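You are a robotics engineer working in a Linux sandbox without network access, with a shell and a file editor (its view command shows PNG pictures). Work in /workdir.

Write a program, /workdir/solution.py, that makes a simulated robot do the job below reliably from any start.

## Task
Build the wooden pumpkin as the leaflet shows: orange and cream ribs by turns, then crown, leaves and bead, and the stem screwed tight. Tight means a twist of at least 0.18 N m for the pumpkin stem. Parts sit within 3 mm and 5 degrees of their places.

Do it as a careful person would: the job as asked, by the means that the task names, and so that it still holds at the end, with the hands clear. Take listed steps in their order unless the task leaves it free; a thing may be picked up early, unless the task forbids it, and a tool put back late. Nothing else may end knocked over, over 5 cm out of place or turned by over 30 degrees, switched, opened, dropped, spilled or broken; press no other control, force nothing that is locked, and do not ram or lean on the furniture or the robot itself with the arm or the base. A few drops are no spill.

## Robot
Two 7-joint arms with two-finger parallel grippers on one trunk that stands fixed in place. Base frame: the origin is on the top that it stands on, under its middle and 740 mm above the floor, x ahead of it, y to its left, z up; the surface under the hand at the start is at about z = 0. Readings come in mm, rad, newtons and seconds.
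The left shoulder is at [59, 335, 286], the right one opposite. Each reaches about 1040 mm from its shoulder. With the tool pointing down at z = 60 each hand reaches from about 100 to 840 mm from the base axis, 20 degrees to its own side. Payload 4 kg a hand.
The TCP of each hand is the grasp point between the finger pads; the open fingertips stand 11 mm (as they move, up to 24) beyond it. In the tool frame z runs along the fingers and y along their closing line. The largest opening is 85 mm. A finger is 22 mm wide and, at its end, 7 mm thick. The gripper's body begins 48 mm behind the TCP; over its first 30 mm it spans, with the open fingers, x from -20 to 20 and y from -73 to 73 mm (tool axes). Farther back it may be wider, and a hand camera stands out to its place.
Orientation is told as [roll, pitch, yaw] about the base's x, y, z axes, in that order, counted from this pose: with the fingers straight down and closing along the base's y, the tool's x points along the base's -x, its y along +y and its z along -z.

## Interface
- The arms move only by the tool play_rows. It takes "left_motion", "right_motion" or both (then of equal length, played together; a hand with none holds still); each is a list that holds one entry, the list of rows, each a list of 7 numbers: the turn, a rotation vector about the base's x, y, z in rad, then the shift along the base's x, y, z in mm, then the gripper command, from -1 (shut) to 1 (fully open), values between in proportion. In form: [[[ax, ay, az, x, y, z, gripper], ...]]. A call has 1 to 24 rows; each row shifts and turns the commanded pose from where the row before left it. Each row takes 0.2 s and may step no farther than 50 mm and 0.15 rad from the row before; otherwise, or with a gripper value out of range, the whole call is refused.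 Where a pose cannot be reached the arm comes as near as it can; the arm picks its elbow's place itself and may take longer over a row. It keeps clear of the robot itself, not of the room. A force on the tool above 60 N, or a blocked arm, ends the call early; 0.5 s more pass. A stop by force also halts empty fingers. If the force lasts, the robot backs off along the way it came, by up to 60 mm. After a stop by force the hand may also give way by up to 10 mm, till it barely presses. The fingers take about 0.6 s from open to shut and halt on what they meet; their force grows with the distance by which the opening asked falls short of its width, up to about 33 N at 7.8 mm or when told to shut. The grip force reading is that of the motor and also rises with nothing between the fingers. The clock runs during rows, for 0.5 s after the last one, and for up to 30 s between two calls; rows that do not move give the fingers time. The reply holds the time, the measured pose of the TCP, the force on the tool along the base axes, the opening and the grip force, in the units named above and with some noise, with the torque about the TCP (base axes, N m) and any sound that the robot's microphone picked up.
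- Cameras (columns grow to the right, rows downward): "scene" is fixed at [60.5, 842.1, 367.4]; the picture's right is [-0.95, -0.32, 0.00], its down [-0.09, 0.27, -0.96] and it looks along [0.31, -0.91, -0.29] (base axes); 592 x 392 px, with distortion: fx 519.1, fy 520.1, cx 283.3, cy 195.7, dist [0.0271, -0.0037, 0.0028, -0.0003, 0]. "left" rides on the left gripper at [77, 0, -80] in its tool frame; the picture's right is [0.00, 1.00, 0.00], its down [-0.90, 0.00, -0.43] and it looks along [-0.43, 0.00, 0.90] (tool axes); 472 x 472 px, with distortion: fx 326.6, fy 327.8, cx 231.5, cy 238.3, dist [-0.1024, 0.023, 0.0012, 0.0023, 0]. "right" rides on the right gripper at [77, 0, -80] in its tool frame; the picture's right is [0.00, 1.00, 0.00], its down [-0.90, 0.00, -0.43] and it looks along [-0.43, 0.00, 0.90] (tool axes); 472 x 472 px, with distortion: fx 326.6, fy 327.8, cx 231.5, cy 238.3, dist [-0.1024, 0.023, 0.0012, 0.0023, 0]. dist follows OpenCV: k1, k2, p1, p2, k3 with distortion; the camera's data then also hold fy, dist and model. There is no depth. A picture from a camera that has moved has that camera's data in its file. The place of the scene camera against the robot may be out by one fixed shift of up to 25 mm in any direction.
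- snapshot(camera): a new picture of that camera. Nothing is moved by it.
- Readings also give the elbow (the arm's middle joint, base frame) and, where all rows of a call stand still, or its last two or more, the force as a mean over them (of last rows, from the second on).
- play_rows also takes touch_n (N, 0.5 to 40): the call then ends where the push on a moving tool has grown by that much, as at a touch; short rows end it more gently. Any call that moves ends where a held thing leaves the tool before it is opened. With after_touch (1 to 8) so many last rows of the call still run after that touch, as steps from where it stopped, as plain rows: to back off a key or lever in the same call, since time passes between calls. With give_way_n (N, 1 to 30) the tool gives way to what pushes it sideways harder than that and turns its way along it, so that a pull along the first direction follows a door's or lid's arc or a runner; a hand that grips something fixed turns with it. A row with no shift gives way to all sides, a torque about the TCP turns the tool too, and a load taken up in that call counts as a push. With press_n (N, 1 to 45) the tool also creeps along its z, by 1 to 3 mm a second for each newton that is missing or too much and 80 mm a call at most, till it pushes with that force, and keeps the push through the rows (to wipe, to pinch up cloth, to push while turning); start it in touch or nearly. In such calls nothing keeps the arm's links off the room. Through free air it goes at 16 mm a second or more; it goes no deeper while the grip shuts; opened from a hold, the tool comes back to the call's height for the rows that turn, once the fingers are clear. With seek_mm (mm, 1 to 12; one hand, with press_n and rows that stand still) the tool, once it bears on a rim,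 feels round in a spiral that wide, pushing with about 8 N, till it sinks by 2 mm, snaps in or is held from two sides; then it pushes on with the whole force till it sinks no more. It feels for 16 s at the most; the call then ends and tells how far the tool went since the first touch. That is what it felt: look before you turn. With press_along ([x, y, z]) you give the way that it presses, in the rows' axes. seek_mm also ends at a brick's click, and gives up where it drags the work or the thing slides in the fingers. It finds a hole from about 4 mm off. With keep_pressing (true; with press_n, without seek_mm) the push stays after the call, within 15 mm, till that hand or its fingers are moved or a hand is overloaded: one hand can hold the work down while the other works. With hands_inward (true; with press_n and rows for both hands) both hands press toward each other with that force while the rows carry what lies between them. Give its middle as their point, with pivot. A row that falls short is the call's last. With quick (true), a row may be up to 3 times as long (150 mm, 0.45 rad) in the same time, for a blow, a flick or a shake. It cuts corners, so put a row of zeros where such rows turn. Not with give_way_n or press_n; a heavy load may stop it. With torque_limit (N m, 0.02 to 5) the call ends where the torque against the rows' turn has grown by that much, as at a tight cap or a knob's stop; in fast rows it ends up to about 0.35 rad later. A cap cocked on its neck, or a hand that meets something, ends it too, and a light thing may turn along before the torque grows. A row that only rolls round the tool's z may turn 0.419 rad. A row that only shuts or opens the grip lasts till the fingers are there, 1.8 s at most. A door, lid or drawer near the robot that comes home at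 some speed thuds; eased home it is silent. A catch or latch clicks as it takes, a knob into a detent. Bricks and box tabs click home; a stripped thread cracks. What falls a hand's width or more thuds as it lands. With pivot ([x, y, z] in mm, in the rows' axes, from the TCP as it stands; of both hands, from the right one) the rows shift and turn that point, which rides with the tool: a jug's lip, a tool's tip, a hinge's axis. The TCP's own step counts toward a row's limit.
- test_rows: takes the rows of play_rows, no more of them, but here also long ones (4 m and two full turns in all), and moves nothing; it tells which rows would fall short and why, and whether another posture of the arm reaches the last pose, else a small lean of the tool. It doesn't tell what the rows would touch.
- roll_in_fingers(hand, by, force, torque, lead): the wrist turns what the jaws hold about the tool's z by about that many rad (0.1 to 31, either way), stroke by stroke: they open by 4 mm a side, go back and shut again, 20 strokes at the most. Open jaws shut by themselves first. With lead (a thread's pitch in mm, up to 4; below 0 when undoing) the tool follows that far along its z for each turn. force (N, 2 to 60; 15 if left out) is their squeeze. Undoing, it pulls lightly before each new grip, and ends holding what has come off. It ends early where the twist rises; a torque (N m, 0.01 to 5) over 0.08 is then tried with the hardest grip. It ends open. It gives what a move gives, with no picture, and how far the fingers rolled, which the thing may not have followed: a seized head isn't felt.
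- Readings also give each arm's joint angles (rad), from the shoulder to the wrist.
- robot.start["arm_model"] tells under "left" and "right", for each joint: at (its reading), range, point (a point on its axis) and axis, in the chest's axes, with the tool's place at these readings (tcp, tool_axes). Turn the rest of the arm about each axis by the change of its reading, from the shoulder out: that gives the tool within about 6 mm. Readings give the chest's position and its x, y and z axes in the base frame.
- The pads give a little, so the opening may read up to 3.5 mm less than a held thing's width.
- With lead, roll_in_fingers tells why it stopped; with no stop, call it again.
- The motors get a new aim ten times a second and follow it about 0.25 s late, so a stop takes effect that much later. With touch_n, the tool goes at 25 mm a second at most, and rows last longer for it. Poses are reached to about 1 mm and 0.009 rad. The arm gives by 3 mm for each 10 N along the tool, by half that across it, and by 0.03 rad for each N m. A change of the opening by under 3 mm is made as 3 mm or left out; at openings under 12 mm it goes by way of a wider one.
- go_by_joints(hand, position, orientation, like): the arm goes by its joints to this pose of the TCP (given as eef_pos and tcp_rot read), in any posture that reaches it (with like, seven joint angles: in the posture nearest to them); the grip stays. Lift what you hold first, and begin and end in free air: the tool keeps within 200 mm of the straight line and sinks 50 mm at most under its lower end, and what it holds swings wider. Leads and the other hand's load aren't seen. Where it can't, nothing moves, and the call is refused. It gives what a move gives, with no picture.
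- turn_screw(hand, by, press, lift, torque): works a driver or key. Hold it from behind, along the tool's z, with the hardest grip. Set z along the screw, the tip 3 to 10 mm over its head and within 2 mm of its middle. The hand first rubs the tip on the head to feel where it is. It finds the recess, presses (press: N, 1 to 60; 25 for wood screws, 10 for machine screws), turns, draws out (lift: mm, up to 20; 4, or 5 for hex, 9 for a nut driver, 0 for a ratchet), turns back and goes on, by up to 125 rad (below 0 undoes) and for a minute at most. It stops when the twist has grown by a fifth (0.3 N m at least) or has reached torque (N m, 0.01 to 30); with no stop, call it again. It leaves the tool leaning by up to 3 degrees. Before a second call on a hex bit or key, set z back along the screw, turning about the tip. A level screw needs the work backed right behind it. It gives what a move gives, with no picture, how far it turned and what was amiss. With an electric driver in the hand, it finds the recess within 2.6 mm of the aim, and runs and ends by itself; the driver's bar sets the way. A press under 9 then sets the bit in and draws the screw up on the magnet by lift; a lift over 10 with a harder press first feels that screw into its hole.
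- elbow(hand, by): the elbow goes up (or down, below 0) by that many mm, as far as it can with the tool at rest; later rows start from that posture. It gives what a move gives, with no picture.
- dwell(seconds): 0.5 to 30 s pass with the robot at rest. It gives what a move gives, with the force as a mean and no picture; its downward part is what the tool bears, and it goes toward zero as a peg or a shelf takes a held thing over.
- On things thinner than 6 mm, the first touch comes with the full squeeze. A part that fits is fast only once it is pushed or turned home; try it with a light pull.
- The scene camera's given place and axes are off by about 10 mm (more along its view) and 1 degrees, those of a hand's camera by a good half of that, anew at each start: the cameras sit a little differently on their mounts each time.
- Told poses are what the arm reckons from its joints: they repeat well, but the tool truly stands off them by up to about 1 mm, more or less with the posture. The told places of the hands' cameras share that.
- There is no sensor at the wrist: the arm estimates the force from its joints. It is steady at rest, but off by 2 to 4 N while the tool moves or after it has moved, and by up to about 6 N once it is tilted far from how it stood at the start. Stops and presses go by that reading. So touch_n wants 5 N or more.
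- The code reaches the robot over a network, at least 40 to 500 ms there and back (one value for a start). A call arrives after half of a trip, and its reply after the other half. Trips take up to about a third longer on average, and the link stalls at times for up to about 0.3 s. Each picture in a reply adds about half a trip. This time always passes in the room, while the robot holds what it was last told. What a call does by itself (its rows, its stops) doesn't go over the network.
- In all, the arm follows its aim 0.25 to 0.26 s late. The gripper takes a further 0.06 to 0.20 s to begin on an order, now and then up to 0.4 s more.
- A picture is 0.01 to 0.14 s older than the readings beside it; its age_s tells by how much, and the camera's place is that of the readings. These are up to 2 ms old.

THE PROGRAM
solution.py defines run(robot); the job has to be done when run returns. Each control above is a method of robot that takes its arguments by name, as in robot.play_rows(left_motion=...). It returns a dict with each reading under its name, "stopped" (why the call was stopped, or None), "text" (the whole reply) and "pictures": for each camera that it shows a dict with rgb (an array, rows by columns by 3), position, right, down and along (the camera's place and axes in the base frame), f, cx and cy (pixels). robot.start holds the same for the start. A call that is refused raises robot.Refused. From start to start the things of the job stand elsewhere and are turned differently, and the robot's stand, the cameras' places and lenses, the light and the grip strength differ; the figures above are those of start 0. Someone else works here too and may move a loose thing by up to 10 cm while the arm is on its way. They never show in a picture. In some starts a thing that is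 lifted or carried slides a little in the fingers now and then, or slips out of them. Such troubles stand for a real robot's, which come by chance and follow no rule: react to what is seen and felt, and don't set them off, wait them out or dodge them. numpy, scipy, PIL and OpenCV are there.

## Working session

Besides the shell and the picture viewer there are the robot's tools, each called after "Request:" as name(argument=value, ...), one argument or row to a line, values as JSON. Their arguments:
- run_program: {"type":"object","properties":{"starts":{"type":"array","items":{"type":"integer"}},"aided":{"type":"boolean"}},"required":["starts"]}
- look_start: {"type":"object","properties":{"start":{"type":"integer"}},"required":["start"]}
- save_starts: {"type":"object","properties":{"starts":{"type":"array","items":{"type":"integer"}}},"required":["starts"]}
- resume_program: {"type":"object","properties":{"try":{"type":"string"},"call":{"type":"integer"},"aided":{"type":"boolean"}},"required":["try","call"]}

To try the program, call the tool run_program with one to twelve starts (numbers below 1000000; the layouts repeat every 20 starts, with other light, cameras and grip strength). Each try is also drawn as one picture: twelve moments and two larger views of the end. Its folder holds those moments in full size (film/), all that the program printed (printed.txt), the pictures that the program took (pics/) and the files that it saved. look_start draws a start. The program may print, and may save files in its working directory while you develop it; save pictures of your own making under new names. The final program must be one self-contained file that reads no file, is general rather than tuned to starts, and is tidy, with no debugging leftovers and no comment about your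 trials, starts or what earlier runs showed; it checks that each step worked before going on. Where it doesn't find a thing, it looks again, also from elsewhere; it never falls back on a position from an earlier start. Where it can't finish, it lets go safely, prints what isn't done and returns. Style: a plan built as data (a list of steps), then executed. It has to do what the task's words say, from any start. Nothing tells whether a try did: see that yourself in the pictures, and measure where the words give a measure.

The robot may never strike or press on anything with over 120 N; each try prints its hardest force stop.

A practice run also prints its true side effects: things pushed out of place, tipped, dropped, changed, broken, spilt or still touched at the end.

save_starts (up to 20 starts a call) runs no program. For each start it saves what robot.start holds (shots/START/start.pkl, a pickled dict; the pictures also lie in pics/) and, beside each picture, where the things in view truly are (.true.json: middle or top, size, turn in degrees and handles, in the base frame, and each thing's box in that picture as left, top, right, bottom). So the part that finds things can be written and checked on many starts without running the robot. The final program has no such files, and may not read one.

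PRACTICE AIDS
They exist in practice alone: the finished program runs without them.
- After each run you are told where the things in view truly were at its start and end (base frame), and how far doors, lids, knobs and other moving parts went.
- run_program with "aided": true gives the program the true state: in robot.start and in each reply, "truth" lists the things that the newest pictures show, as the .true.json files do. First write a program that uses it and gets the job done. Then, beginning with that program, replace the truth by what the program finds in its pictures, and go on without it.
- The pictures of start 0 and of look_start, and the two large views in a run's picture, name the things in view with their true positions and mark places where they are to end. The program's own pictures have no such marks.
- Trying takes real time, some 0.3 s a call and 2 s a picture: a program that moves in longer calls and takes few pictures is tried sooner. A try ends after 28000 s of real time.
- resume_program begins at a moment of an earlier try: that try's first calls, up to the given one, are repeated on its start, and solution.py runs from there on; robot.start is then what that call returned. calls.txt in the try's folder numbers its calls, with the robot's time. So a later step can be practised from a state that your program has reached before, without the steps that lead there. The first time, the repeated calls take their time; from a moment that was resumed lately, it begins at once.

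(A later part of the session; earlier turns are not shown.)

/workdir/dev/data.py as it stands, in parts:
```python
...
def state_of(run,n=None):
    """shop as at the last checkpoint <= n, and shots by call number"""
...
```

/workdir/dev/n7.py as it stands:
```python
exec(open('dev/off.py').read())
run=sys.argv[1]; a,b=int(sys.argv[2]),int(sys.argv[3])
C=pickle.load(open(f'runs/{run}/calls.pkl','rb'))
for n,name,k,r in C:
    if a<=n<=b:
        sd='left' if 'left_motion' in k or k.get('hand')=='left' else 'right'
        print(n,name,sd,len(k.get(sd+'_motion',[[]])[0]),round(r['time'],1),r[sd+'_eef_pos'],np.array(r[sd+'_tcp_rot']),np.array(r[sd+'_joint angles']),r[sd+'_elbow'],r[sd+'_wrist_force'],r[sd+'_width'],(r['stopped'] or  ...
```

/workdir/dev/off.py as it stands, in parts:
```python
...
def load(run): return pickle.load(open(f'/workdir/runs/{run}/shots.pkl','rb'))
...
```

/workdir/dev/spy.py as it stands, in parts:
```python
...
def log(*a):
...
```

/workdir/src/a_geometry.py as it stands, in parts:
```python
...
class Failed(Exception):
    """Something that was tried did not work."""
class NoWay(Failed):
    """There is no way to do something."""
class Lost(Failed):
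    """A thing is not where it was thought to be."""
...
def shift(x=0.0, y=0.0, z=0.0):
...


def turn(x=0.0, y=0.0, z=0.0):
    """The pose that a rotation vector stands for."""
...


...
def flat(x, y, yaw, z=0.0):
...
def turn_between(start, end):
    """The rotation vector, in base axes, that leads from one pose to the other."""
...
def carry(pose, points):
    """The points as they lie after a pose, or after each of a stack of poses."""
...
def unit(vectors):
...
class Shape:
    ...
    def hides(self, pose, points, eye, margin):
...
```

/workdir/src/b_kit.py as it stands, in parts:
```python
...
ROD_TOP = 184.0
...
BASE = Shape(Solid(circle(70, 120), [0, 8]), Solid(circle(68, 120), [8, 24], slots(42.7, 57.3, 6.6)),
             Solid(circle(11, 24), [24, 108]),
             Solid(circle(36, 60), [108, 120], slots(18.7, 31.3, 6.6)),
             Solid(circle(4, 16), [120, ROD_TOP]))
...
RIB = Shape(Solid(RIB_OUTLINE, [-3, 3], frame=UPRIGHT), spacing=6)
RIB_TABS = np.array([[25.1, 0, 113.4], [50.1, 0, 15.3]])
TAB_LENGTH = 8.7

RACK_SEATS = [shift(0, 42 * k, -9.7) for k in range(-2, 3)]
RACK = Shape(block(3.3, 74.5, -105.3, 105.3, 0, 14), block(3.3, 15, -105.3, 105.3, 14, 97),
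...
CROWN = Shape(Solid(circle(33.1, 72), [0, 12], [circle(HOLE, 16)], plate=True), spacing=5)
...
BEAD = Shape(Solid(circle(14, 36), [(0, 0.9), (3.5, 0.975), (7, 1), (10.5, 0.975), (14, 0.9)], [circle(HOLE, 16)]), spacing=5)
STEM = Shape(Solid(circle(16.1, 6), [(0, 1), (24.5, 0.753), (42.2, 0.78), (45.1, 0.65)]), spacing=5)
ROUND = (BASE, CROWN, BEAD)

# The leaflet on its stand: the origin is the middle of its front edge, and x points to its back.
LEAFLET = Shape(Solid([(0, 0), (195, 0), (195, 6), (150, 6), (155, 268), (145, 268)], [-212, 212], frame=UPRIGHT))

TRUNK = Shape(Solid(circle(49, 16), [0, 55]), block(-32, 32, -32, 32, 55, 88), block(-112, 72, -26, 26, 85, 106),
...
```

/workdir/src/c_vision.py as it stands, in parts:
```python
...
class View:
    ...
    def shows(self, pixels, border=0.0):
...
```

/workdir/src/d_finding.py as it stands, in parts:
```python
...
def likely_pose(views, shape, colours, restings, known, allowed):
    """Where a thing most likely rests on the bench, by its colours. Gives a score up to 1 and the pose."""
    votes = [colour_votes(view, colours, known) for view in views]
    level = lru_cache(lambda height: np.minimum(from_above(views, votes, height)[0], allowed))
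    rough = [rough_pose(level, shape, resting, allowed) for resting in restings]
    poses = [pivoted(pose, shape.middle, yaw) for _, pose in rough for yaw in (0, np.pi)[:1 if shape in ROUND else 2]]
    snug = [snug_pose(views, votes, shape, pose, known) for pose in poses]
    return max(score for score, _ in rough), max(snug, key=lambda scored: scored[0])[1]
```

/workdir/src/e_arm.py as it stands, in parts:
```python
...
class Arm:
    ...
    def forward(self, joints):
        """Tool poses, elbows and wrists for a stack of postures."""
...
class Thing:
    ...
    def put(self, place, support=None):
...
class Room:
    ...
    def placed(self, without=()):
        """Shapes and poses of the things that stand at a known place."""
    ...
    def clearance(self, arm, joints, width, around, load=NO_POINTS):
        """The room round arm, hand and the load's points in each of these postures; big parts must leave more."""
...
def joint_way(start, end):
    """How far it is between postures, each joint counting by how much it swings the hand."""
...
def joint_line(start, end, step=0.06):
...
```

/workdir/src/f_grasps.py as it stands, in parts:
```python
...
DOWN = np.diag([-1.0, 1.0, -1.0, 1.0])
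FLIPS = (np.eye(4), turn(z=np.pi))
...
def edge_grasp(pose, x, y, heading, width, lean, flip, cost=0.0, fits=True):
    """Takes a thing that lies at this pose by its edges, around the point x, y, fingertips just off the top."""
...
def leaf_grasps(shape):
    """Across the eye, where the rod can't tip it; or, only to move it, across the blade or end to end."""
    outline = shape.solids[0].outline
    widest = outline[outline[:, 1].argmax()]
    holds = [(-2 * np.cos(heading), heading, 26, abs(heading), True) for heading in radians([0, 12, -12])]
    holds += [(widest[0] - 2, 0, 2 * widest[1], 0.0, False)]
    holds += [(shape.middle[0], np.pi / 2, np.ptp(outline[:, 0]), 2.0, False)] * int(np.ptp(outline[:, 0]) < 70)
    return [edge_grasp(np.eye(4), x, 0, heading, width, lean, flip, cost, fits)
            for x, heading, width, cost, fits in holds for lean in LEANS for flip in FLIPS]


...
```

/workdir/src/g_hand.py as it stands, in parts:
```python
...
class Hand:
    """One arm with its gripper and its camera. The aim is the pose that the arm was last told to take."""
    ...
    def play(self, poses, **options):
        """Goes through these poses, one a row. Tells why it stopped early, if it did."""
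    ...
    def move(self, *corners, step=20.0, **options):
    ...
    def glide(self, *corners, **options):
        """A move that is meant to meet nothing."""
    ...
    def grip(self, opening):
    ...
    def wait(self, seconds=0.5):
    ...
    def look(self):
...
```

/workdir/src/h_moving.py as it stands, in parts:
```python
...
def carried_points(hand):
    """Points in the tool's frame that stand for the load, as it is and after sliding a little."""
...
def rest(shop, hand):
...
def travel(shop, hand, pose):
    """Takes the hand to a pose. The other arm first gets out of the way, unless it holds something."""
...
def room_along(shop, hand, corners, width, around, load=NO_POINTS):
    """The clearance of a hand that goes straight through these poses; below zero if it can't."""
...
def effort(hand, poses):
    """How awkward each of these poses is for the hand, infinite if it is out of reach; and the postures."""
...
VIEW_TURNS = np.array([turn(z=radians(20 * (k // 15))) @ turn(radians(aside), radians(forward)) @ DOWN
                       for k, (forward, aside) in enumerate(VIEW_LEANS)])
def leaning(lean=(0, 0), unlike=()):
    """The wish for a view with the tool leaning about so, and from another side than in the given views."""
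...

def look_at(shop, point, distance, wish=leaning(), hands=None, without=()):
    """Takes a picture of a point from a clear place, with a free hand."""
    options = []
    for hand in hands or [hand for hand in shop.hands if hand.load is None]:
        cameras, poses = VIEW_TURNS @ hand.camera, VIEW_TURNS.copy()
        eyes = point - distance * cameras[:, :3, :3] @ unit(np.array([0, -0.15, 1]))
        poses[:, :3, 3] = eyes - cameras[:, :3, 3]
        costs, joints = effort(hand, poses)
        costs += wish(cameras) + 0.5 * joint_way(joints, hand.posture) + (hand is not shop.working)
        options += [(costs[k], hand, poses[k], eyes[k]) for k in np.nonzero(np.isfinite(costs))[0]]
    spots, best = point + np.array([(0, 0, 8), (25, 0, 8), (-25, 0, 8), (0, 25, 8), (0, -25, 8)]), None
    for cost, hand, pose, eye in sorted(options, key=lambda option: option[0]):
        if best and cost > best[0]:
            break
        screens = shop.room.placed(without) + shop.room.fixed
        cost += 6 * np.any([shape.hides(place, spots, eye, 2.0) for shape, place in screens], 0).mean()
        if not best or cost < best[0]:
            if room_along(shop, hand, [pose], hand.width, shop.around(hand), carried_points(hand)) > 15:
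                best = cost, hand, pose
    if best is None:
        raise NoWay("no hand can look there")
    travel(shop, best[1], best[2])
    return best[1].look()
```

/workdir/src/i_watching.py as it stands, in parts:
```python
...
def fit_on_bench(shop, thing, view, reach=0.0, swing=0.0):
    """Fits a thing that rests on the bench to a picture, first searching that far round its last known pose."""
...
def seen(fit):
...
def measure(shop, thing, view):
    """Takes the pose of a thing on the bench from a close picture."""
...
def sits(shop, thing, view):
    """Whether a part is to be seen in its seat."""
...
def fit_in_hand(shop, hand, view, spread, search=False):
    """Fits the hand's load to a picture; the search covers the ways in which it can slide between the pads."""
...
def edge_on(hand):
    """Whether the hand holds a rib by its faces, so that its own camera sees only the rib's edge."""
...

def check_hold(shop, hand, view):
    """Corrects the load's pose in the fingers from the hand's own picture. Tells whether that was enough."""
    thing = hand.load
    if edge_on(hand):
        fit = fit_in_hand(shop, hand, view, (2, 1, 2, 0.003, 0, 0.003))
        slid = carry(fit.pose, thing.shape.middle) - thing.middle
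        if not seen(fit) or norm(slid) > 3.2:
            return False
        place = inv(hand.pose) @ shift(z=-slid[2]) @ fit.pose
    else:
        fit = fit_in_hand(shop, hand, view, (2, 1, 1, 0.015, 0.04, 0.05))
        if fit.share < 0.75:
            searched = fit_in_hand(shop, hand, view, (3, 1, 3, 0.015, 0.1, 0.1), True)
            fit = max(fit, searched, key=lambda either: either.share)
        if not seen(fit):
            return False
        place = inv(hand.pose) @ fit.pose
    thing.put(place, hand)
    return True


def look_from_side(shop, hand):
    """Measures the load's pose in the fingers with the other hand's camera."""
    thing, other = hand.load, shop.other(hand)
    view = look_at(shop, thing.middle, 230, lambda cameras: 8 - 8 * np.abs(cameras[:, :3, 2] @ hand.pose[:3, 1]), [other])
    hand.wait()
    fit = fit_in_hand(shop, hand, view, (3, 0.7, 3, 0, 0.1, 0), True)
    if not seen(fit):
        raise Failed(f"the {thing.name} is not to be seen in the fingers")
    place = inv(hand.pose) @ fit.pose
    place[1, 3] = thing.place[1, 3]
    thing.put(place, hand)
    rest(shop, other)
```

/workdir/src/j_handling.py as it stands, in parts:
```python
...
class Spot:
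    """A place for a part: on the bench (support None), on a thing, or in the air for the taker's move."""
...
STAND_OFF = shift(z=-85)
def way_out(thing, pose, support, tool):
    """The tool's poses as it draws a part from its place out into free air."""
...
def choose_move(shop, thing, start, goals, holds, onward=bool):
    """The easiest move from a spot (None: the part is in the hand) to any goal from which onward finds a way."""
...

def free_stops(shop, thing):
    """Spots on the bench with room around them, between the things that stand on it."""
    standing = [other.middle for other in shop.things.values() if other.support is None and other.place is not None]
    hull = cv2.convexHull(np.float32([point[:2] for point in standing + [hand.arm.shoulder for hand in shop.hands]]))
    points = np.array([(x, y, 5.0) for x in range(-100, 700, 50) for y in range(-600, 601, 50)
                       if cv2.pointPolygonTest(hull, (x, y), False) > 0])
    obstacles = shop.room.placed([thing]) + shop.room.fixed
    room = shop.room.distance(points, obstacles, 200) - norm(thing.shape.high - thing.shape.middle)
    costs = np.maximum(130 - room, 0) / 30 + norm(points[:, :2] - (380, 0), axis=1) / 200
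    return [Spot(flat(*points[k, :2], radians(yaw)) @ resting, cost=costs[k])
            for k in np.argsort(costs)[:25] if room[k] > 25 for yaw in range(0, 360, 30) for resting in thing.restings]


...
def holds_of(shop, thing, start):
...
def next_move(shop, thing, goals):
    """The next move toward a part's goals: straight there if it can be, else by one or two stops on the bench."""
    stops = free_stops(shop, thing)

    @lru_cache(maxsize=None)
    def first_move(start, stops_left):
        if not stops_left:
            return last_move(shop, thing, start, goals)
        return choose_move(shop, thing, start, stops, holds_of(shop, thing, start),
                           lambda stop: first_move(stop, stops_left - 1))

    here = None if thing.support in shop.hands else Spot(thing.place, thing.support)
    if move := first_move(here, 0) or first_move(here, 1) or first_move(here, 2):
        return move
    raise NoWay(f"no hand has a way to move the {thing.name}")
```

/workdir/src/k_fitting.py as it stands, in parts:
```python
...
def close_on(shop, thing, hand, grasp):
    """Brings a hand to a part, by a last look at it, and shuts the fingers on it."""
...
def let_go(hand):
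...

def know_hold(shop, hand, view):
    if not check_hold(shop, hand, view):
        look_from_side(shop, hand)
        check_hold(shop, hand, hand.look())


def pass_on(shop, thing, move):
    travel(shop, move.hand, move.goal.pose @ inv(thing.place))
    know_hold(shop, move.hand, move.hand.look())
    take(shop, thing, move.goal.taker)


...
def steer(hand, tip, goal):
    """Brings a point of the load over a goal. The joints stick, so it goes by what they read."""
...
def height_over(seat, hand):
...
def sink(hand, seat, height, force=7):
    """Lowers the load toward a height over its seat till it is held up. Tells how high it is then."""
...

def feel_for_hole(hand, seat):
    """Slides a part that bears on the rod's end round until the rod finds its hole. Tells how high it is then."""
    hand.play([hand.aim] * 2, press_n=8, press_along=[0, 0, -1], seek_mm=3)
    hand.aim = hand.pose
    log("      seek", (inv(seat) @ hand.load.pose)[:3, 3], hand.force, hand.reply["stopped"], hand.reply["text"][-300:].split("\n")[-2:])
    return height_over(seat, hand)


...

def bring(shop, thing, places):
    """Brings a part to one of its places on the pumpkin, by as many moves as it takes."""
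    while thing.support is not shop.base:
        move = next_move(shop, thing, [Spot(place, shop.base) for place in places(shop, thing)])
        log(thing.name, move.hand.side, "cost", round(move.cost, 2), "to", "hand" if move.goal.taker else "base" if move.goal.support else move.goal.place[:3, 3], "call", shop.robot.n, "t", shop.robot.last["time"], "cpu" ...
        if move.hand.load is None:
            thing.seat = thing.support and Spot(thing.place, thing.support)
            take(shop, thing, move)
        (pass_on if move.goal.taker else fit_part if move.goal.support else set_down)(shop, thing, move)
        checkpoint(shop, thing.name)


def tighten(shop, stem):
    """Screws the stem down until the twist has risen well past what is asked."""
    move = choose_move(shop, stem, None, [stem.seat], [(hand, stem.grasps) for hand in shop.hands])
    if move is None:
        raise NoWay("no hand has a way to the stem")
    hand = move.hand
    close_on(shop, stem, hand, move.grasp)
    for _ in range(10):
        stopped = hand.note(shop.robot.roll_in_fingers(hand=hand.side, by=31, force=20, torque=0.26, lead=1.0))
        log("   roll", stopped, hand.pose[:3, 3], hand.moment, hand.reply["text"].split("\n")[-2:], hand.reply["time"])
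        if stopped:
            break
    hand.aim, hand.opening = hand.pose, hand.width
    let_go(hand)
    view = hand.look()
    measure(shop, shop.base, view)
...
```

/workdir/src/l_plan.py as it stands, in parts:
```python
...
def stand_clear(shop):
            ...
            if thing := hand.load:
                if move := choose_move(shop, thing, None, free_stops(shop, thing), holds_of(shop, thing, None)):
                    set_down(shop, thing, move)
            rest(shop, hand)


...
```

```bash
cd /workdir && for s in 142 153; do sed -n '/^crown .* cost/,$p' runs/021_start$s/log.txt | grep -v "measure base\|checkpoint" | cut -c1-190; done; python dev/n7.py 021_start153 556 563
```

```text
crown right cost 0.99 to base call 427 t 817.7 cpu 61
   measure crown 0.98 102 [ 1.24 -0.91  0.  ] [0. 0. 0.]
   gripped 66.0 66 [ 0.3 -1.2  2.1]
   hold crown 0.91 87 [-0.01 -0.67 -0.37] [-2.55 -5.18 -0.4 ] width 66.0 TRUE [1.07 0.4  0.38] tilt 0 (mine 0.3) yaw -173.0 (mine -32.1)
   hold crown 0.94 88 [-0.31  0.38  0.14] [ 0.62  0.93 -8.37] width 66.0 TRUE [ 0.67 -0.14  0.44] tilt 0 (mine 0.3) yaw -173.0 (mine -31.7)
      sink to 40.0 [ 0.04 -0.27 39.95] [ 0.9 -1.4 -0.1] False
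      sink to 8 [ 0.18 -0.11  7.85] [ 0.9 -0.9 -0.4] False
   sits crown 0.94 73 [-0.77 -0.14 -0.3 ] [  27.44 -100.44   -0.93] TRUE [-0.27  0.55 -0.48] tilt 0 (mine 0.2) yaw -175.0 (mine -32.4)
large leaf left cost 1.34 to base call 451 t 862.3 cpu 62
   measure large leaf 0.96 106 [-0.09  0.06  0.  ] [0.   0.   4.08]
   gripped 25.7 26 [ 0.5 -0.6 -0.4]
   hold large leaf 0.36 19 [-2.17  0.38  0.31] [ -0.16 -34.84  16.11] width 25.7 TRUE [-4.67  0.68  1.27] tilt 0 (mine 2.2) yaw -146.0 (mine -148.3)
   hold large leaf 0.91 49 [-7.8   0.47  0.53] [ -5.02   8.67 -23.19] width 25.7 TRUE [ 0.52 -0.26  0.15] tilt 0 (mine 0.3) yaw -146.0 (mine -146.1)
   hold large leaf 0.94 51 [-0.43  0.11 -0.37] [-4.83 -0.73  1.36] width 25.7 TRUE [ 1.5  -0.2   0.55] tilt 0 (mine 0.4) yaw -147.0 (mine -147.5)
      sink to 28.0 [-0.29  0.73 27.95] [-0.8  1.2  1.5] False
      sink to -2.5 [0.51 0.82 1.07] [-2.3  2.6  9.7] False
   sits large leaf 0.96 90 [0.36 0.33 0.32] [-5.   13.37  0.93] TRUE [ 0.34 -0.02 -0.08] tilt 0 (mine 0.1) yaw -148.0 (mine -147.6)
small leaf right cost 5.37 to base call 477 t 914.2 cpu 64
   measure small leaf 0.96 103 [0.16 0.31 0.  ] [0.   0.   2.98]
   gripped 25.2 26 [ 1.4 -1.6  9.6]
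   hold small leaf 0.95 88 [ 1.15  1.26 -0.47] [-47.18   8.22 -79.42] width 25.2 TRUE [ 0.21 -0.35  0.15] tilt 1 (mine 0.9) yaw -11.0 (mine -11.3)
   hold small leaf 0.92 84 [-0.26 -0.08 -0.04] [-3.14 -1.32  0.75] width 25.2 TRUE [ 0.14 -0.54  0.26] tilt 0 (mine 0.5) yaw -16.0 (mine -16.5)
      sink to 20.0 [ 0.93  0.61 29.67] [0.4 0.1 0.6] True
   [499] play_rows STOPPED: stopped in row 2 (right hand): it sank and bears again, or is held from two sides; the commanded pose is now the measured one
      seek [-1.55  0.07  0.27] [ 0.  -1.1  3.2] stopped in row 2 (right hand): it sank and bears again, or is held from two sides; the commanded pose is now the measured one ['chest axes: [[
   sits small leaf 0.97 90 [-0.87 -0.47 -0.94] [-14.3  136.1  -27.72] TRUE [-1.38  0.15 -0.97] tilt 8 (mine 0.3) yaw -18.0 (mine -16.5)
bead right cost 3.14 to base call 503 t 967.8 cpu 65
   measure bead 0.97 66 [ 0.12 -0.    0.  ] [0. 0. 0.]
   gripped 27.5 28 [ 0.3 -1.5 -0.3]
   hold bead 0.84 48 [-0.85 -0.18 -0.4 ] [-0.61  8.34 -4.87] width 27.5 TRUE [-0.05  0.45  0.05] tilt 0 (mine 0.7) yaw 132.0 (mine -32.3)
   hold bead 0.88 51 [ 0.28 -0.    0.57] [ 1.34 -2.03 -3.76] width 27.5 TRUE [-0.17  0.86  0.25] tilt 0 (mine 0.2) yaw 132.0 (mine -32.2)
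      sink to 12.0 [-0.31  0.73 12.  ] [ 1.6 -0.2 -0.4] False
      sink to -2.5 [-0.47  0.84  0.1 ] [-0.2 -1.7  4.5] False
   sits bead 0.92 48 [-0.39  0.46  0.12] [1.96 6.31 3.63] TRUE [-0.4   0.85  0.06] tilt 0 (mine 0.1) yaw 132.0 (mine -32.5)
stem right cost 5.89 to [300. -50.   0.] call 528 t 1015.3 cpu 67
   measure stem 0.87 85 [-0.1  -0.11  1.48] [-0.   -0.    1.69]
   gripped 28.1 26 [ 1.1 -0.5  2. ]
   hold stem 0.84 38 [-0.8  -0.48 -1.28] [ -1.95  20.35 -14.45] width 28.1 TRUE [-0.78  0.17  3.42] tilt 0 (mine 1.3) yaw -120.0 (mine 150.3)
   measure stem 0.96 92 [ 0.77 -0.03  0.  ] [ 0.    0.   -8.66]
stem right cost 0.94 to base call 547 t 1055.0 cpu 68
   measure stem 0.91 84 [0.1  0.03 0.  ] [ 0.    0.   -0.06]
   gripped 27.2 27 [ 0.3 -0.7 -0.2]
   hold stem 0.87 79 [-0.85 -0.24 -0.27] [ 3.64 14.16  3.83] width 27.2 TRUE [-0.43  0.43  0.21] tilt 0 (mine 1.0) yaw -107.0 (mine 162.1)
   hold stem 0.89 79 [ 0.05 -0.11 -0.14] [ 1.3  -1.36 -1.02] width 27.2 TRUE [-0.89  0.73  0.39] tilt 1 (mine 0.1) yaw -107.0 (mine 162.5)
      sink to -6.0 [ 0.57 -0.8   0.99] [ 1.4 -0.7 -0.7] True
   sits stem 0.9 83 [ 0.09 -0.23  0.65] [-5.87  0.36  3.35] TRUE [-0.43  0.58  0.85] tilt 0 (mine 0.1) yaw -107.0 (mine 162.6)
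   gripped 26.9 27 [-0.9 -1.7 -0.3]
   roll None [357.8 113.3 226.5] [ 0.09 -0.09  0.12] ['fingers rolled: 13.614', 'strokes: 5'] 1192.0
   [583] roll_in_fingers STOPPED: the grip shut on nothing
   roll the grip shut on nothing [342.5 121.  222. ] [0.25 0.22 0.01] ['strokes: 7', 'stopped: the grip shut on nothing'] 1261.5
   sits stem 0.98 89 [-0.55  0.12 -1.75] [  -3.32   10.92 -147.62] TRUE [0.37 0.78 0.09] tilt 0 (mine 0.4) yaw -177.0 (mine 163.7)
crown left cost 0.71 to base call 413 t 711.4 cpu 63
   measure crown 1.0 104 [-0.2  -0.26  0.  ] [0. 0. 0.]
   gripped 64.9 66 [ 0.  -0.1  1.5]
   hold crown 0.88 84 [-0.    0.24 -1.09] [5.12 0.35 5.84] width 64.9 TRUE [0.65 0.18 0.59] tilt 0 (mine 0.2) yaw -114.0 (mine 32.1)
   hold crown 0.85 82 [0.1  0.11 0.54] [4.94 1.04 6.3 ] width 64.9 TRUE [0.44 0.24 0.88] tilt 0 (mine 0.3) yaw -113.0 (mine 32.2)
      sink to 40.0 [ 0.07  0.43 40.14] [ 0.6 -0.3  0.2] False
      sink to 8 [0.16 0.28 7.94] [ 0.7 -0.4  0.3] False
   sits crown 0.89 79 [0.35 0.5  0.59] [ 0.6  -7.86 -1.31] TRUE [ 0.32  0.51 -0.49] tilt 0 (mine 0.1) yaw -110.0 (mine 32.6)
large leaf left cost 0.49 to base call 439 t 758.8 cpu 64
   measure large leaf 0.98 109 [0.74 0.31 0.  ] [0.   0.   4.33]
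   gripped 25.5 26 [1.9 0.2 2. ]
   hold large leaf 0.7 33 [-0.42  0.26 -0.4 ] [2.65 3.98 3.35] width 25.5 TRUE [ 1.15 -0.46  0.49] tilt 0 (mine 0.4) yaw -136.0 (mine -136.5)
   hold large leaf 0.73 35 [ 2.09  0.41 -4.13] [-2.46 35.95  3.97] width 25.5 TRUE [-1.54 -0.62  3.3 ] tilt 0 (mine 2.1) yaw -136.0 (mine -136.5)
   hold large leaf 0.77 41 [-0.58  0.23  1.03] [ -3.48 -10.43   0.62] width 25.5 TRUE [-1.12 -0.65  1.84] tilt 2 (mine 0.7) yaw -136.0 (mine -136.6)
      sink to 28.0 [-0.5   0.21 27.93] [ 0.7 -0.9  1.1] False
      sink to -2.5 [-0.93 -0.04  2.63] [-0.7  0.1  2.8] True
   sits large leaf 0.95 90 [-0.02 -0.09  0.08] [-0.22 17.81  0.3 ] TRUE [-0.46  0.3  -0.53] tilt 0 (mine 0.0) yaw -136.0 (mine -136.4)
small leaf left cost 0.57 to base call 461 t 795.4 cpu 65
   measure small leaf 0.97 99 [-0.23  0.57  0.  ] [ 0.    0.   -0.91]
   gripped 25.5 26 [-0.2 -0.8  1.6]
   hold small leaf 0.74 67 [ 0.43  0.62 -0.64] [  3.34 -26.43   6.54] width 25.5 TRUE [-0.35  0.1   0.45] tilt 0 (mine 1.6) yaw -6.0 (mine -5.7)
   hold small leaf 0.74 67 [ 0.49  0.62 -0.69] [  3.26 -30.54   6.93] width 25.5 TRUE [-0.39  0.1   0.41] tilt 0 (mine 1.9) yaw -6.0 (mine -5.7)
   hold small leaf 0.8 70 [-0.13 -0.24 -0.33] [ 1.1  -7.83  3.45] width 25.5 TRUE [-0.24  0.02 -0.04] tilt 2 (mine 0.3) yaw -5.0 (mine -5.4)
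      sink to 20.0 [ 0.48 -0.12 20.78] [-1.1 -0.7  1.1] False
      sink to -2.5 [0.43 0.01 0.47] [-3.3 -0.4  8.9] False
   sits small leaf 1.0 78 [-0.54 -1.03  0.23] [  0.32  55.46 -53.73] TRUE [-0.54 -0.87 -1.44] tilt 9 (mine 0.2) yaw -9.0 (mine -5.3)
bead left cost 0.5 to base call 486 t 834.9 cpu 66
   measure bead 0.88 56 [ 0.33 -0.02  0.  ] [0. 0. 0.]
   gripped 27.2 28 [-0.5 -0.6  1. ]
   hold bead 0.96 48 [-1.64  0.22  0.33] [ 2.06 14.9   4.13] width 27.2 TRUE [ 0.97 -0.45 -1.14] tilt 0 (mine 1.1) yaw 106.0 (mine 62.4)
   hold bead 0.94 47 [ 0.25  0.07 -0.07] [-0.32  2.72  2.94] width 27.2 TRUE [ 0.99  0.03 -0.46] tilt 1 (mine 0.5) yaw 106.0 (mine 62.3)
      sink to 12.0 [ 0.67 -0.48 20.05] [0.6 0.4 0.7] True
   [505] play_rows STOPPED: stopped in row 2 (left hand): it sank and bears again, or is held from two sides; the commanded pose is now the measured one
      seek [-0.67  0.5  -0.95] [ 1.3 -2.   2.6] stopped in row 2 (left hand): it sank and bears again, or is held from two sides; the commanded pose is now the measured one ['chest axes: [[1
   sits bead 0.98 52 [ 0.36 -0.12  1.17] [10.75 19.29 -0.97] TRUE [ 0.22  0.07 -0.49] tilt 0 (mine 0.2) yaw 106.0 (mine 62.6)
stem right cost 4.81 to [ 350. -150.    0.] call 509 t 871.6 cpu 68
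   measure stem 0.83 86 [-0.05 -0.35  0.73] [-0.   -0.    3.15]
   gripped 28.9 26 [-1.9  0.1 -0.3]
   hold stem 0.85 60 [-0.35 -0.26 -0.86] [  8.43 -13.55  -2.94] width 28.9 TRUE [-0.12 -0.22  1.1 ] tilt 1 (mine 1.2) yaw -120.0 (mine 150.3)
   measure stem 0.87 90 [0.59 0.28 0.  ] [ 0.    0.   -0.77]
stem left cost 1.98 to base call 528 t 905.6 cpu 68
   measure stem 0.89 79 [0.79 0.12 0.  ] [  0.     0.   -14.53]
   gripped 27.2 27 [ 0.1 -0.6  1.2]
   hold stem 0.88 73 [-0.99  0.46 -0.27] [ 2.59 16.68 -9.22] width 27.2 TRUE [0.21 0.15 0.03] tilt 0 (mine 0.8) yaw -57.0 (mine -146.9)
   hold stem 0.87 75 [-0.09 -0.16  0.26] [ 3.05 -2.24 -0.09] width 27.2 TRUE [ 0.04  0.34 -0.03] tilt 1 (mine 0.2) yaw -57.0 (mine -147.3)
      sink to -6.0 [-0.22 -0.98  0.25] [-0.5 -0.9  0.9] True
   sits stem 0.86 79 [-0.57 -0.77 -1.77] [ 10.22   5.08 -11.31] TRUE [0.35 0.12 0.14] tilt 0 (mine 0.1) yaw -57.0 (mine -147.3)
   gripped 26.9 27 [-1.5  0.2  0.9]
   roll None [332.6 343.8 225.7] [ 0.02  0.13 -0.16] ['fingers rolled: 13.614', 'strokes: 5'] 1014.9
   [562] roll_in_fingers STOPPED: the twist at the wrist rose to the torque asked for
   roll the twist at the wrist rose to the torque asked for [332.6 343.3 223.6] [-0.17  0.21 -0.14] ['strokes: 6', 'stopped: the twist at the wrist rose to the torque asked for'] 1083.8
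   sits stem 0.95 86 [-0.19 -0.06 -1.27] [  4.98   7.46 124.46] TRUE [ 0.32 -0.5  -0.13] tilt 0 (mine 0.2) yaw -107.0 (mine -147.4)
556 dwell right 0 951.0 [194.0, -563.5, 430.5] [-0.   -0.   -2.62] [-1.8  -0.11 -0.63  1.54 -0.06  1.69  1.68] [65.1, -280.0, 703.9] [-1.0, -0.8, -1.2] 39.1 
558 play_rows left 3 952.8 [333.0, 343.8, 259.9] [-0.    0.01  1.62] [ 0.3  -0.04  0.36  2.06  0.01  1.12  1.57] [49.0, 339.0, 705.9] [-0.8, -0.2, 1.3] 46.2 
559 play_rows left 7 954.9 [333.2, 344.1, 228.3] [-0.    0.01  1.62] [ 0.29  0.01  0.36  2.13 -0.01  1.    1.6 ] [67.1, 334.0, 707.1] [-0.2, -0.2, 0.9] 46.2 
560 play_rows left 1 956.1 [332.8, 344.2, 228.2] [-0.    0.01  1.62] [ 0.29  0.01  0.36  2.13 -0.01  1.    1.6 ] [67.1, 334.0, 707.1] [-1.5, 0.2, 0.9] 26.9 
561 roll_in_fingers left 0 1014.9 [332.6, 343.8, 225.7] [0.01 0.01 0.57] [0.03 0.03 0.08 2.12 0.   1.01 2.62] [73.1, 335.0, 705.9] [0.5, -0.3, 0.4] 40.5 
562 roll_in_fingers left 0 1083.8 [332.6, 343.3, 223.6] [ 0.   -0.    1.28] [-0.04  0.02  0.01  2.13  0.    0.99  1.91] [69.9, 335.9, 705.9] [0.5, 0.2, 1.2] 40.1 the twist at the wrist rose to the torque asked for
563 play_rows left 1 1084.9 [332.5, 343.3, 223.5] [ 0.   -0.    1.28] [-0.04  0.02  0.01  2.13  0.    0.99  1.91] [69.9, 335.9, 705.9] [0.4, 0.1, 1.5] 50.0 
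```

View /workdir/runs/021_start153/film.png

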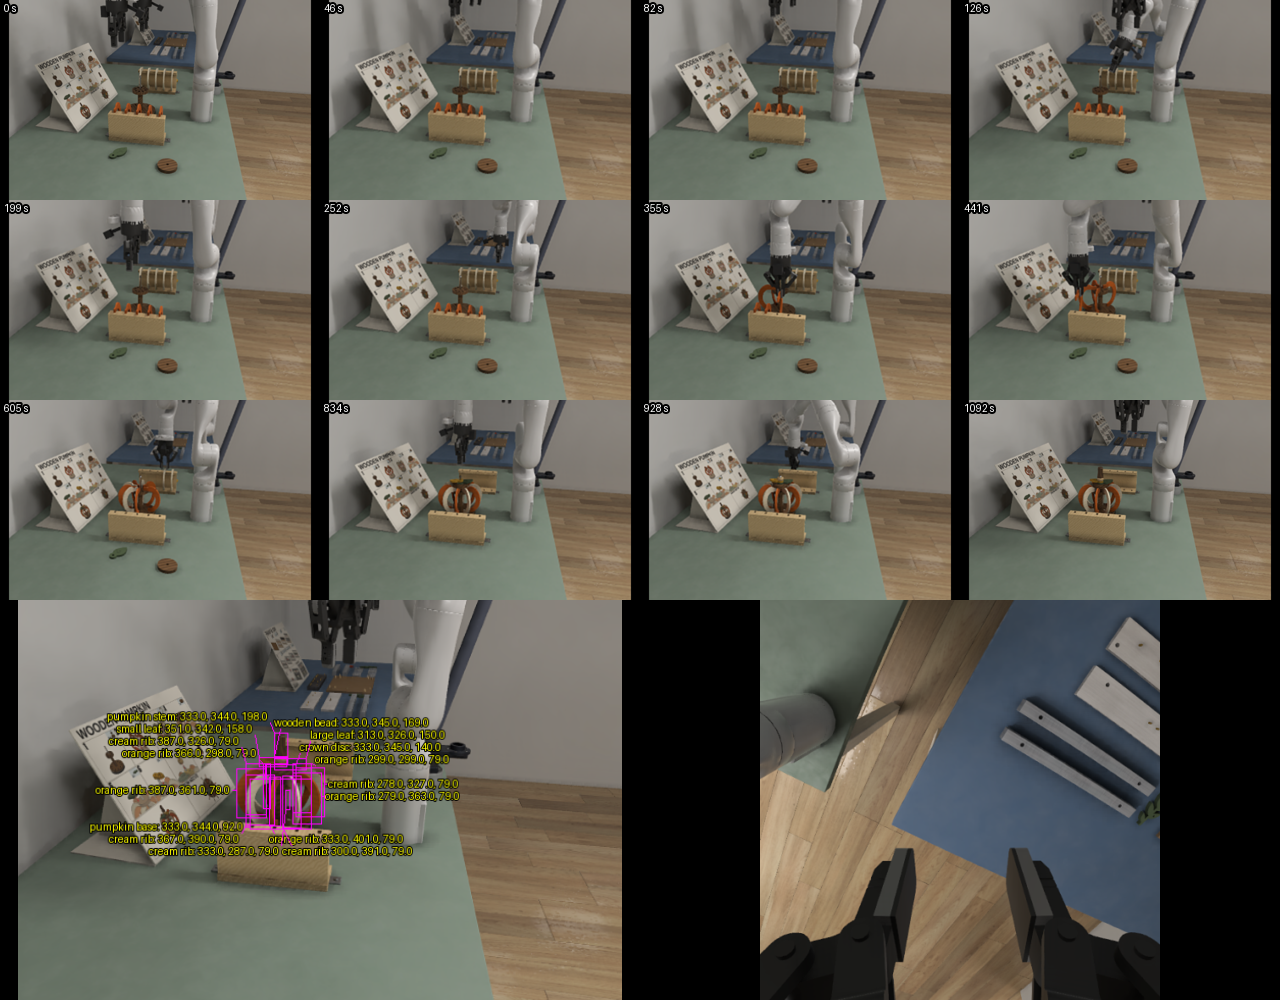

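```bash
cd /workdir && cp -r src /tmp/src_021 && python - <<'EOF'
def sub(p,a,b):
    s=open(p).read(); assert s.count(a)==1,(p,a,s.count(a)); open(p,'w').write(s.replace(a,b))
def between(p,a,b,new):
    s=open(p).read(); i=s.index(a); j=s.index(b,i) if b else len(s); open(p,'w').write(s[:i]+new+s[j:])

between('src/h_moving.py','def look_at(',None,'''def viewpoints(shop, hand, point, distance, wish, without):
    """The best clear poses from which a hand sees a point, each with its cost."""
    cameras, poses = VIEW_TURNS @ hand.camera, VIEW_TURNS.copy()
    eyes = point - distance * cameras[:, :3, :3] @ unit(np.array([0, -0.15, 1]))
    poses[:, :3, 3] = eyes - cameras[:, :3, 3]
    costs, joints = effort(hand, poses)
    costs += wish(cameras) + 0.5 * joint_way(joints, hand.posture) + (hand is not shop.working)
    spots = point + np.array([(0, 0, 8), (25, 0, 8), (-25, 0, 8), (0, 25, 8), (0, -25, 8)])
    screens, around, found = shop.room.placed(without) + shop.room.fixed, shop.around(hand), []
    for k in np.argsort(costs)[:np.isfinite(costs).sum()]:
        if sum(cost < costs[k] for cost, *_ in found) >= 3:
            break
        if shop.room.clearance(hand.arm, joints[k:k + 1], hand.width, around, carried_points(hand))[0] > 15:
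            hidden = np.any([shape.hides(place, spots, eyes[k], 2.0) for shape, place in screens], 0).mean()
            way = shop.room.clearance(hand.arm, joint_line(hand.posture, joints[k], 0.5), hand.width, around)
            found.append((costs[k] + 6 * hidden + max(-way.min(), 0) / 25, hand, poses[k]))
    return found


def look_at(shop, point, distance, wish=leaning(), hands=None, without=()):
    """Takes a picture of a point from a clear place, with a free hand."""
    options = [option for hand in hands or [hand for hand in shop.hands if hand.load is None]
               for option in viewpoints(shop, hand, point, distance, wish, without)]
    for _, hand, pose in sorted(options, key=lambda option: option[0])[:4]:
        with suppress(NoWay):
            travel(shop, hand, pose)
            return hand.look()
    raise NoWay("no hand can look there")
''')

between('src/i_watching.py','def check_hold(',None,'''def check_hold(shop, hand, view):
    """Corrects the load's pose in the fingers from the hand's own picture. Tells whether that was enough.

    Of a rib's edge only the lean and the offset across its plane are trusted; a slide within it is merely noticed.
    """
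    thing = hand.load
    if edge_on(hand):
        fit = fit_in_hand(shop, hand, view, (2, 1, 2, 0.003, 0, 0.003))
        enough = fit.share > 0.5 and norm(carry(fit.pose, thing.shape.middle) - thing.middle) < 3.2
        fit = fit_in_hand(shop, hand, view, (0, 1, 0, 0.003, 0, 0.003))
    else:
        fit = fit_in_hand(shop, hand, view, (2, 1, 1, 0.015, 0.04, 0.05))
        if fit.share < 0.75:
            searched = fit_in_hand(shop, hand, view, (3, 1, 3, 0.015, 0.1, 0.1), True)
            fit = searched if searched.share > fit.share + 0.08 else fit
        enough = seen(fit)
    if seen(fit):
        thing.put(inv(hand.pose) @ fit.pose, hand)
    return enough


def look_from_side(shop, hand):
    """Measures how the load has slid between the pads with the other hand's camera, against the pumpkin if it shows."""
    thing, other = hand.load, shop.other(hand)
    view = look_at(shop, thing.middle, 230, lambda cameras: 8 - 8 * np.abs(cameras[:, :3, 2] @ hand.pose[:3, 1]), [other])
    hand.wait()
    fit, base = fit_in_hand(shop, hand, view, (3, 1.5, 3, 0, 0.1, 0), True), fit_on_bench(shop, shop.base, view)
    error = carry(base.pose, (0, 0, 80)) - carry(shop.base.pose, (0, 0, 80))
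    log("   side base", round(base.share, 2), base.count, hand.pose[:3, :3].T @ error)
    if seen(fit):
        place = inv(hand.pose) @ shift(*-error * (seen(base) and base.count > 150 and norm(error) < 3)) @ fit.pose
        place[1, 3] += (thing.place - place)[1] @ np.append(thing.shape.middle, 1)
        thing.put(place, hand)
    rest(shop, other)


def look_over_load(shop, hand):
    """Has the other hand look at the load: where it is, else held up in front of the robot."""
    try:
        look_from_side(shop, hand)
    except NoWay:
        here, poses = hand.aim, np.array([flat(400, 0, radians(yaw), 340) @ DOWN for yaw in range(0, 360, 30)])
        costs = effort(hand, poses)[0] + 3 * np.abs(poses[:, 1, 0])
        travel(shop, hand, poses[costs.argmin()])
        with suppress(NoWay):
            look_from_side(shop, hand)
        travel(shop, hand, here)


def know_hold(shop, hand, view):
    if not check_hold(shop, hand, view):
        look_over_load(shop, hand)
''')

between('src/k_fitting.py','def know_hold(','def pass_on','')
between('src/k_fitting.py','def feel_for_hole(','def bring(','''def feel_for_hole(hand):
    """Slides a part that bears on the rod's end round until the rod finds its hole. Tells whether it did."""
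    stopped = hand.play([hand.aim] * 2, press_n=8, press_along=[0, 0, -1], seek_mm=3)
    hand.aim = hand.pose
    log("      seek", hand.force, stopped)
    return "it sank" in str(stopped)


def sight_pumpkin(shop, hand):
    view = hand.look()
    measure(shop, shop.base, view)
    return view


def enter(shop, hand, place, offset):
    """One try at lowering the load into its place, aiming beside it by the offset. Tells whether it went in."""
    thing = hand.load
    tip, entry = (RIB_TABS.mean(0), TAB_LENGTH) if thing.shape is RIB else (np.zeros(3), ROD_TOP - place[2, 3])
    if hand.move(shift(z=entry + 12) @ shop.base.pose @ place @ inv(thing.place), step=5, touch_n=8):
        return False
    check_hold(shop, hand, sight_pumpkin(shop, hand))
    seat = shop.base.pose @ place
    if hand.move(seat @ shift(*offset, entry + 3) @ inv(thing.place), step=3, touch_n=7):
        return False
    steer(hand, tip, carry(seat @ shift(*offset), tip))
    if thing.shape is RIB:
        height = sink(hand, seat, -5)
        return abs(sink(hand, seat, -3, 10) if 1.5 < height < TAB_WEDGE else height) < 2.5
    if sink(hand, seat, entry - 10) > entry - 3.3 and not feel_for_hole(hand):
        return False
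    end = 8 if thing.shape is CROWN else -2.5
    return thing.shape is STEM or height_over(seat, hand) < end + 4 or sink(hand, seat, end, 12) < end + 6


# Each try: the offset to aim at, and whether the other hand first looks at the load.
TRIES = [((0, 0), False), ((0, 0), True), ((0, 1.2), False), ((0, -1.2), False), ((1.2, 0), True), ((-1.2, 0), False),
         ((-1.2, 1.4), False), ((1.2, -1.4), True), ((1.2, 1.4), False), ((-1.2, -1.4), False)]


def fit_part(shop, thing, move):
    """Brings the held part to its place on the pumpkin and leaves it there."""
    hand, place = move.hand, move.goal.place

    def hover():
        seat = shop.base.pose @ place
        return way_out(thing, seat, shop.base, seat @ inv(thing.place))[-1]

    above = shift(z=ROD_TOP + 20 - carry(hover() @ thing.place, thing.shape.points)[:, 2].min()) @ hover()
    high = thing.shape is RIB and room_along(shop, hand, [above], hand.width, shop.around(hand), carried_points(hand)) > 5
    travel(shop, hand, above if high else hover())
    know_hold(shop, hand, sight_pumpkin(shop, hand))
    travel(shop, hand, hover())
    thing.seat = move.goal
    for offset, look_first in TRIES:
        if look_first and thing.shape is RIB:
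            look_over_load(shop, hand)
        if enter(shop, hand, place, offset):
            break
        hand.glide(shift(z=14) @ hand.aim, hover(), step=7)
    else:
        raise Failed(f"the {thing.name} does not go in")
    thing.put(place, shop.base)
    let_go(hand)
    if not sits(shop, thing, sight_pumpkin(shop, hand)):
        raise Lost(thing)


''')
between('src/k_fitting.py','def tighten(',None,'''def turning_grip(shop, part, angle):
    """The hand and the grasp with which a part on the rod is best turned clockwise by this angle."""
    options = []
    for hand in shop.hands:
        for grasp in filter(lambda grasp: grasp.fits, part.grasps):
            start, end = (part.pose @ turn(z=-way) @ grasp.pose for way in (0, angle))
            cost = effort(hand, np.array([start, end]))[0].sum() + grasp.cost
            if np.isfinite(cost):
                options.append((cost, hand, grasp, [start @ STAND_OFF, start, end, end @ STAND_OFF]))
    for _, hand, grasp, corners in sorted(options, key=lambda option: option[0]):
        if room_along(shop, hand, corners, grasp.opening, shop.around(hand, [part])) > 1:
            return hand, grasp
    raise NoWay(f"no hand has room to turn the {part.name}")


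def roll(hand, angle, step, **options):
    """Rolls the hand about its fingers, following the thread's lead when it turns forward."""
    parts = np.linspace(0, angle, 1 + int(np.ceil(abs(angle) / step)))[1:]
    return hand.play([hand.aim @ shift(z=LEAD * max(part, 0)) @ turn(z=part) for part in parts], **options)


def tighten(shop, stem):
    """Screws the stem down, stroke by stroke, until the twist has risen well past what is asked."""
    hand, grasp = turning_grip(shop, stem, STROKE)
    close_on(shop, stem, hand, grasp)
    for stroke in range(20):
        start = hand.pose
        stopped = roll(hand, STROKE, 0.14, torque_limit=TWIST)
        log("   stroke", stroke, -turn_between(start, hand.pose)[2], hand.pose[:3, 3], hand.width, hand.force, hand.moment, stopped)
        if stopped:
            break
        hand.grip(grasp.opening)
        roll(hand, -STROKE, 0.4)
        log("      open", hand.moment)
        hand.grip(0)
    probe_twist(shop, hand)
    let_go(hand)
    stem.seat = Spot(shift(z=-4) @ stem.place, shop.base)
    sits(shop, stem, sight_pumpkin(shop, hand))
''')
sub('src/b_kit.py','TAB_LENGTH = 8.7\n','TAB_LENGTH = 8.7\nTAB_WEDGE = 5.3  # below this height over its seat both tabs are in their slots\n')
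sub('src/b_kit.py','ROUND = (BASE, CROWN, BEAD)\n','''ROUND = (BASE, CROWN, BEAD)
LEAD = 1 / (2 * np.pi)  # of the stem's thread, for each rad
STROKE = 2 * np.pi / 3
TWIST = 0.28
''')
sub('src/f_grasps.py','''    return [edge_grasp(np.eye(4), x, 0, heading, width, lean, flip, cost, fits)
''','''    return [edge_grasp(np.eye(4), x, 0, heading, width, lean, flip, cost + 1.5 * fits * (flip is FLIPS[0]), fits)
''')
sub('src/j_handling.py','def free_stops(shop, thing):','def free_stops(shop, thing, restings):')
sub('src/j_handling.py','for resting in thing.restings]','for resting in restings]')
sub('src/j_handling.py','stops = free_stops(shop, thing)','stops = free_stops(shop, thing, thing.restings)')
sub('src/l_plan.py','''                if move := choose_move(shop, thing, None, free_stops(shop, thing), holds_of(shop, thing, None)):
''','''                stops = free_stops(shop, thing, [*thing.restings, shift(z=-thing.shape.low[2])])
                if move := choose_move(shop, thing, None, stops, holds_of(shop, thing, None)):
''')
EOF
cat >> dev/spy.py <<'EOF'

def probe_twist(shop, hand):
    start = hand.pose
    def say(what):
        hand.wait(1.0); log('      probe', what, 'rolled', round(-turn_between(start, hand.pose)[2], 3), 'aim', round(-turn_between(start, hand.aim)[2], 3), hand.moment, hand.force, hand.width)
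    def see():
        shop.robot.snapshot(camera=hand.side); log('      truth', [(t['name'], t['centre'], t['yaw']) for t in shop.robot.truth if 'rib' not in t['name'] and t['centre'][2] > 50])
    say('stop'); see()
    for k in range(8):
        roll(hand, 0.04, 0.02); say(k)
        if k % 2: see()
    for k in range(4):
        roll(hand, -0.02, 0.02); say('back')
EOF
cat > dev/p2.py <<'EOF'
exec(open('dev/data.py').read())
run,n=sys.argv[1],int(sys.argv[2])
shop,S=state_of(run,n)
hand=[h for h in shop.hands if h.load][0]; other=shop.other(hand)
Hand.follow=lambda s,way:(print('way',len(way),way[-1]),sys.exit())
t=time.time()
try: look_from_side(shop,hand)
finally: print(time.time()-t)
EOF
export OMP_NUM_THREADS=1; python dev/p2.py 021_start140 393; python dev/p2.py 021_start143 715;  python dev/p2.py 021_start148 480; python dev/n7.py 021_start147 703 713
```

```text
way 2 [-0.19  0.6   0.    1.65 -0.51  1.52  2.1 ]
0.3587758541107178
way 2 [-0.58  0.55  0.    1.69 -0.54  1.51 -1.07]
0.1829078197479248
4.991844415664673
703 dwell right 0 1171.1 [195.3, -361.7, 166.1] [ 0.   -0.32 -3.11] [ 1.05  0.19  1.36  2.4  -0.09  1.    0.42] [112.0, -260.0, 698.1] [0.2, -0.1, -0.4] 5.9 
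705 play_rows right 7 1173.6 [175.0, -362.5, 189.2] [ 0.   -0.32 -3.11] [ 1.23 -0.15  1.28  2.4   0.18  1.11 -0.06] [49.9, -386.9, 702.9] [0.3, -0.6, -0.4] 5.9 
706 dwell right 0 1174.8 [175.3, -362.5, 189.2] [ 0.   -0.32 -3.11] [ 1.23 -0.15  1.28  2.4   0.18  1.11 -0.05] [51.1, -385.9, 703.1] [0.2, -0.6, -0.4] 5.9 
708 play_rows right 7 1177.5 [175.4, -362.5, 333.6] [ 0.01 -0.32 -3.12] [ 1.   -0.39  0.75  2.03  0.18  1.72 -0.3 ] [-17.9, -463.9, 676.8] [-0.3, -0.8, -0.1] 5.9 
709 play_rows right 2 1178.6 [175.3, -361.8, 334.1] [ 0.01 -0.32 -3.12] [ 0.99 -0.39  0.75  2.03  0.17  1.72 -0.3 ] [-17.9, -463.9, 676.8] [-1.2, -0.3, 0.7] 5.9 
710 play_rows right 2 1179.9 [175.3, -362.4, 334.1] [ 0.01 -0.32 -3.12] [ 0.99 -0.39  0.75  2.03  0.17  1.72 -0.3 ] [-19.2, -462.9, 677.1] [-0.1, 1.2, 0.0] 5.9 
711 play_rows right 8 1182.3 [196.6, -563.4, 435.9] [ 0.    0.   -2.62] [ 0.88 -0.65  0.92  1.56  0.54  1.95  0.67] [-92.0, -527.9, 624.8] [-0.6, 0.7, 0.0] 5.9 
712 play_rows right 2 1183.4 [196.4, -563.0, 435.6] [ 0.    0.   -2.62] [ 0.83 -0.61  0.94  1.56  0.51  1.92  0.72] [-93.1, -509.8, 634.0] [-1.2, 1.6, -0.3] 5.9 
713 play_rows right 2 1184.5 [196.5, -562.9, 436.2] [ 0.    0.   -2.62] [ 0.78 -0.57  0.96  1.56  0.48  1.89  0.79] [-92.0, -492.0, 642.8] [0.4, 0.4, -0.1] 5.9 Traceback (most recent call last):
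  File "/workdir/dev/p2.py", line 7, in <module>
    try: look_from_side(shop,hand)
         ~~~~~~~~~~~~~~^^^^^^^^^^^
  File "/workdir/src/i_watching.py", line 125, in look_from_side
    view = look_at(shop, thing.middle, 230, lambda cameras: 8 - 8 * np.abs(cameras[:, :3, 2] @ hand.pose[:3, 1]), [other])
  File "/workdir/src/h_moving.py", line 154, in look_at
    raise NoWay("no hand can look there")
NoWay: no hand can look there
```

```bash
cd /workdir && sed -n 385,400p runs/021_start147/calls.txt | cut -c1-250; cat > dev/p3.py <<'EOF'
exec(open('dev/off.py').read())
for run in sys.argv[1:]:
    C=pickle.load(open(f'runs/{run}/calls.pkl','rb')); aim={}; E=[]
    def pose(r,s):
        P=shift(*r[s+'_eef_pos']); P[:3,:3]=Rotation.from_euler('xyz',r[s+'_tcp_rot']).as_matrix()@DOWN[:3,:3]; return P
    last=None
    for n,name,k,r in C:
        if name=='play_rows':
            s='left' if 'left_motion' in k else 'right'; last=s
            if s in aim:
                for row in k[s+'_motion'][0]:
                    p=aim[s][:3,3]+row[3:6]; aim[s]=turn(*row[:3])@aim[s]; aim[s][:3,3]=p
                if r['stopped']: aim[s]=pose(r,s)
        elif name=='go_by_joints': aim[k['hand']]=pose(r,k['hand'])
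        elif name=='dwell' and last in aim:
            P=pose(r,last); E.append((n,norm((aim[last]-P)[:3,3]),100*norm(turn_between(P,aim[last]))))
    E=np.array(E); print(run,np.quantile(E[:,1],[.5,.9,.99]),np.quantile(E[:,2],[.5,.9,.99]),[(int(n),round(a,1),round(b,1)) for n,a,b in E.tolist() if a+b>4][:12])
EOF
python dev/p3.py 021_start14{0,2,3,7,8} 021_start153
```

```text
385 666.2 s play_rows
386 669.2 s play_rows
387 670.4 s dwell
388 670.6 s snapshot
389 672.1 s play_rows
390 674.2 s play_rows
391 675.5 s play_rows
392 676.8 s play_rows
393 678.0 s play_rows
394 683.3 s play_rows
395 684.5 s dwell
396 684.7 s snapshot
397 687.1 s play_rows
398 688.4 s dwell
399 688.6 s snapshot
400 690.9 s play_rows
021_start140 [0.77 1.41 2.  ] [0.53 0.82 1.41] []
021_start142 [0.93 2.25 3.51] [0.46 0.82 1.09] [(489, 3.5, 0.7), (586, 16.3, 155.8)]
021_start143 [0.78 1.85 2.88] [0.39 0.89 1.71] [(495, 2.8, 1.3), (497, 2.8, 1.3), (550, 3.1, 1.1), (552, 3.0, 1.1), (579, 2.2, 1.9), (609, 2.3, 1.7)]
021_start147 [1.8  4.46 6.  ] [0.53 1.12 1.6 ] [(306, 2.8, 1.4), (308, 2.8, 1.4), (408, 3.4, 1.1), (410, 3.4, 1.1), (449, 2.9, 1.1), (451, 3.0, 1.1), (473, 3.4, 1.1), (475, 3.4, 1.1), (510, 3.3, 0.9), (512, 3.3, 0.9), (535, 3.2, 1.5), (537, 3.2, 1.5)]
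021_start148 [0.78 1.33 2.1 ] [0.48 0.84 1.15] [(439, 4.4, 0.3)]
021_start153 [0.89 1.93 3.51] [0.44 0.74 1.02] [(565, 4.9, 33.7)]
```

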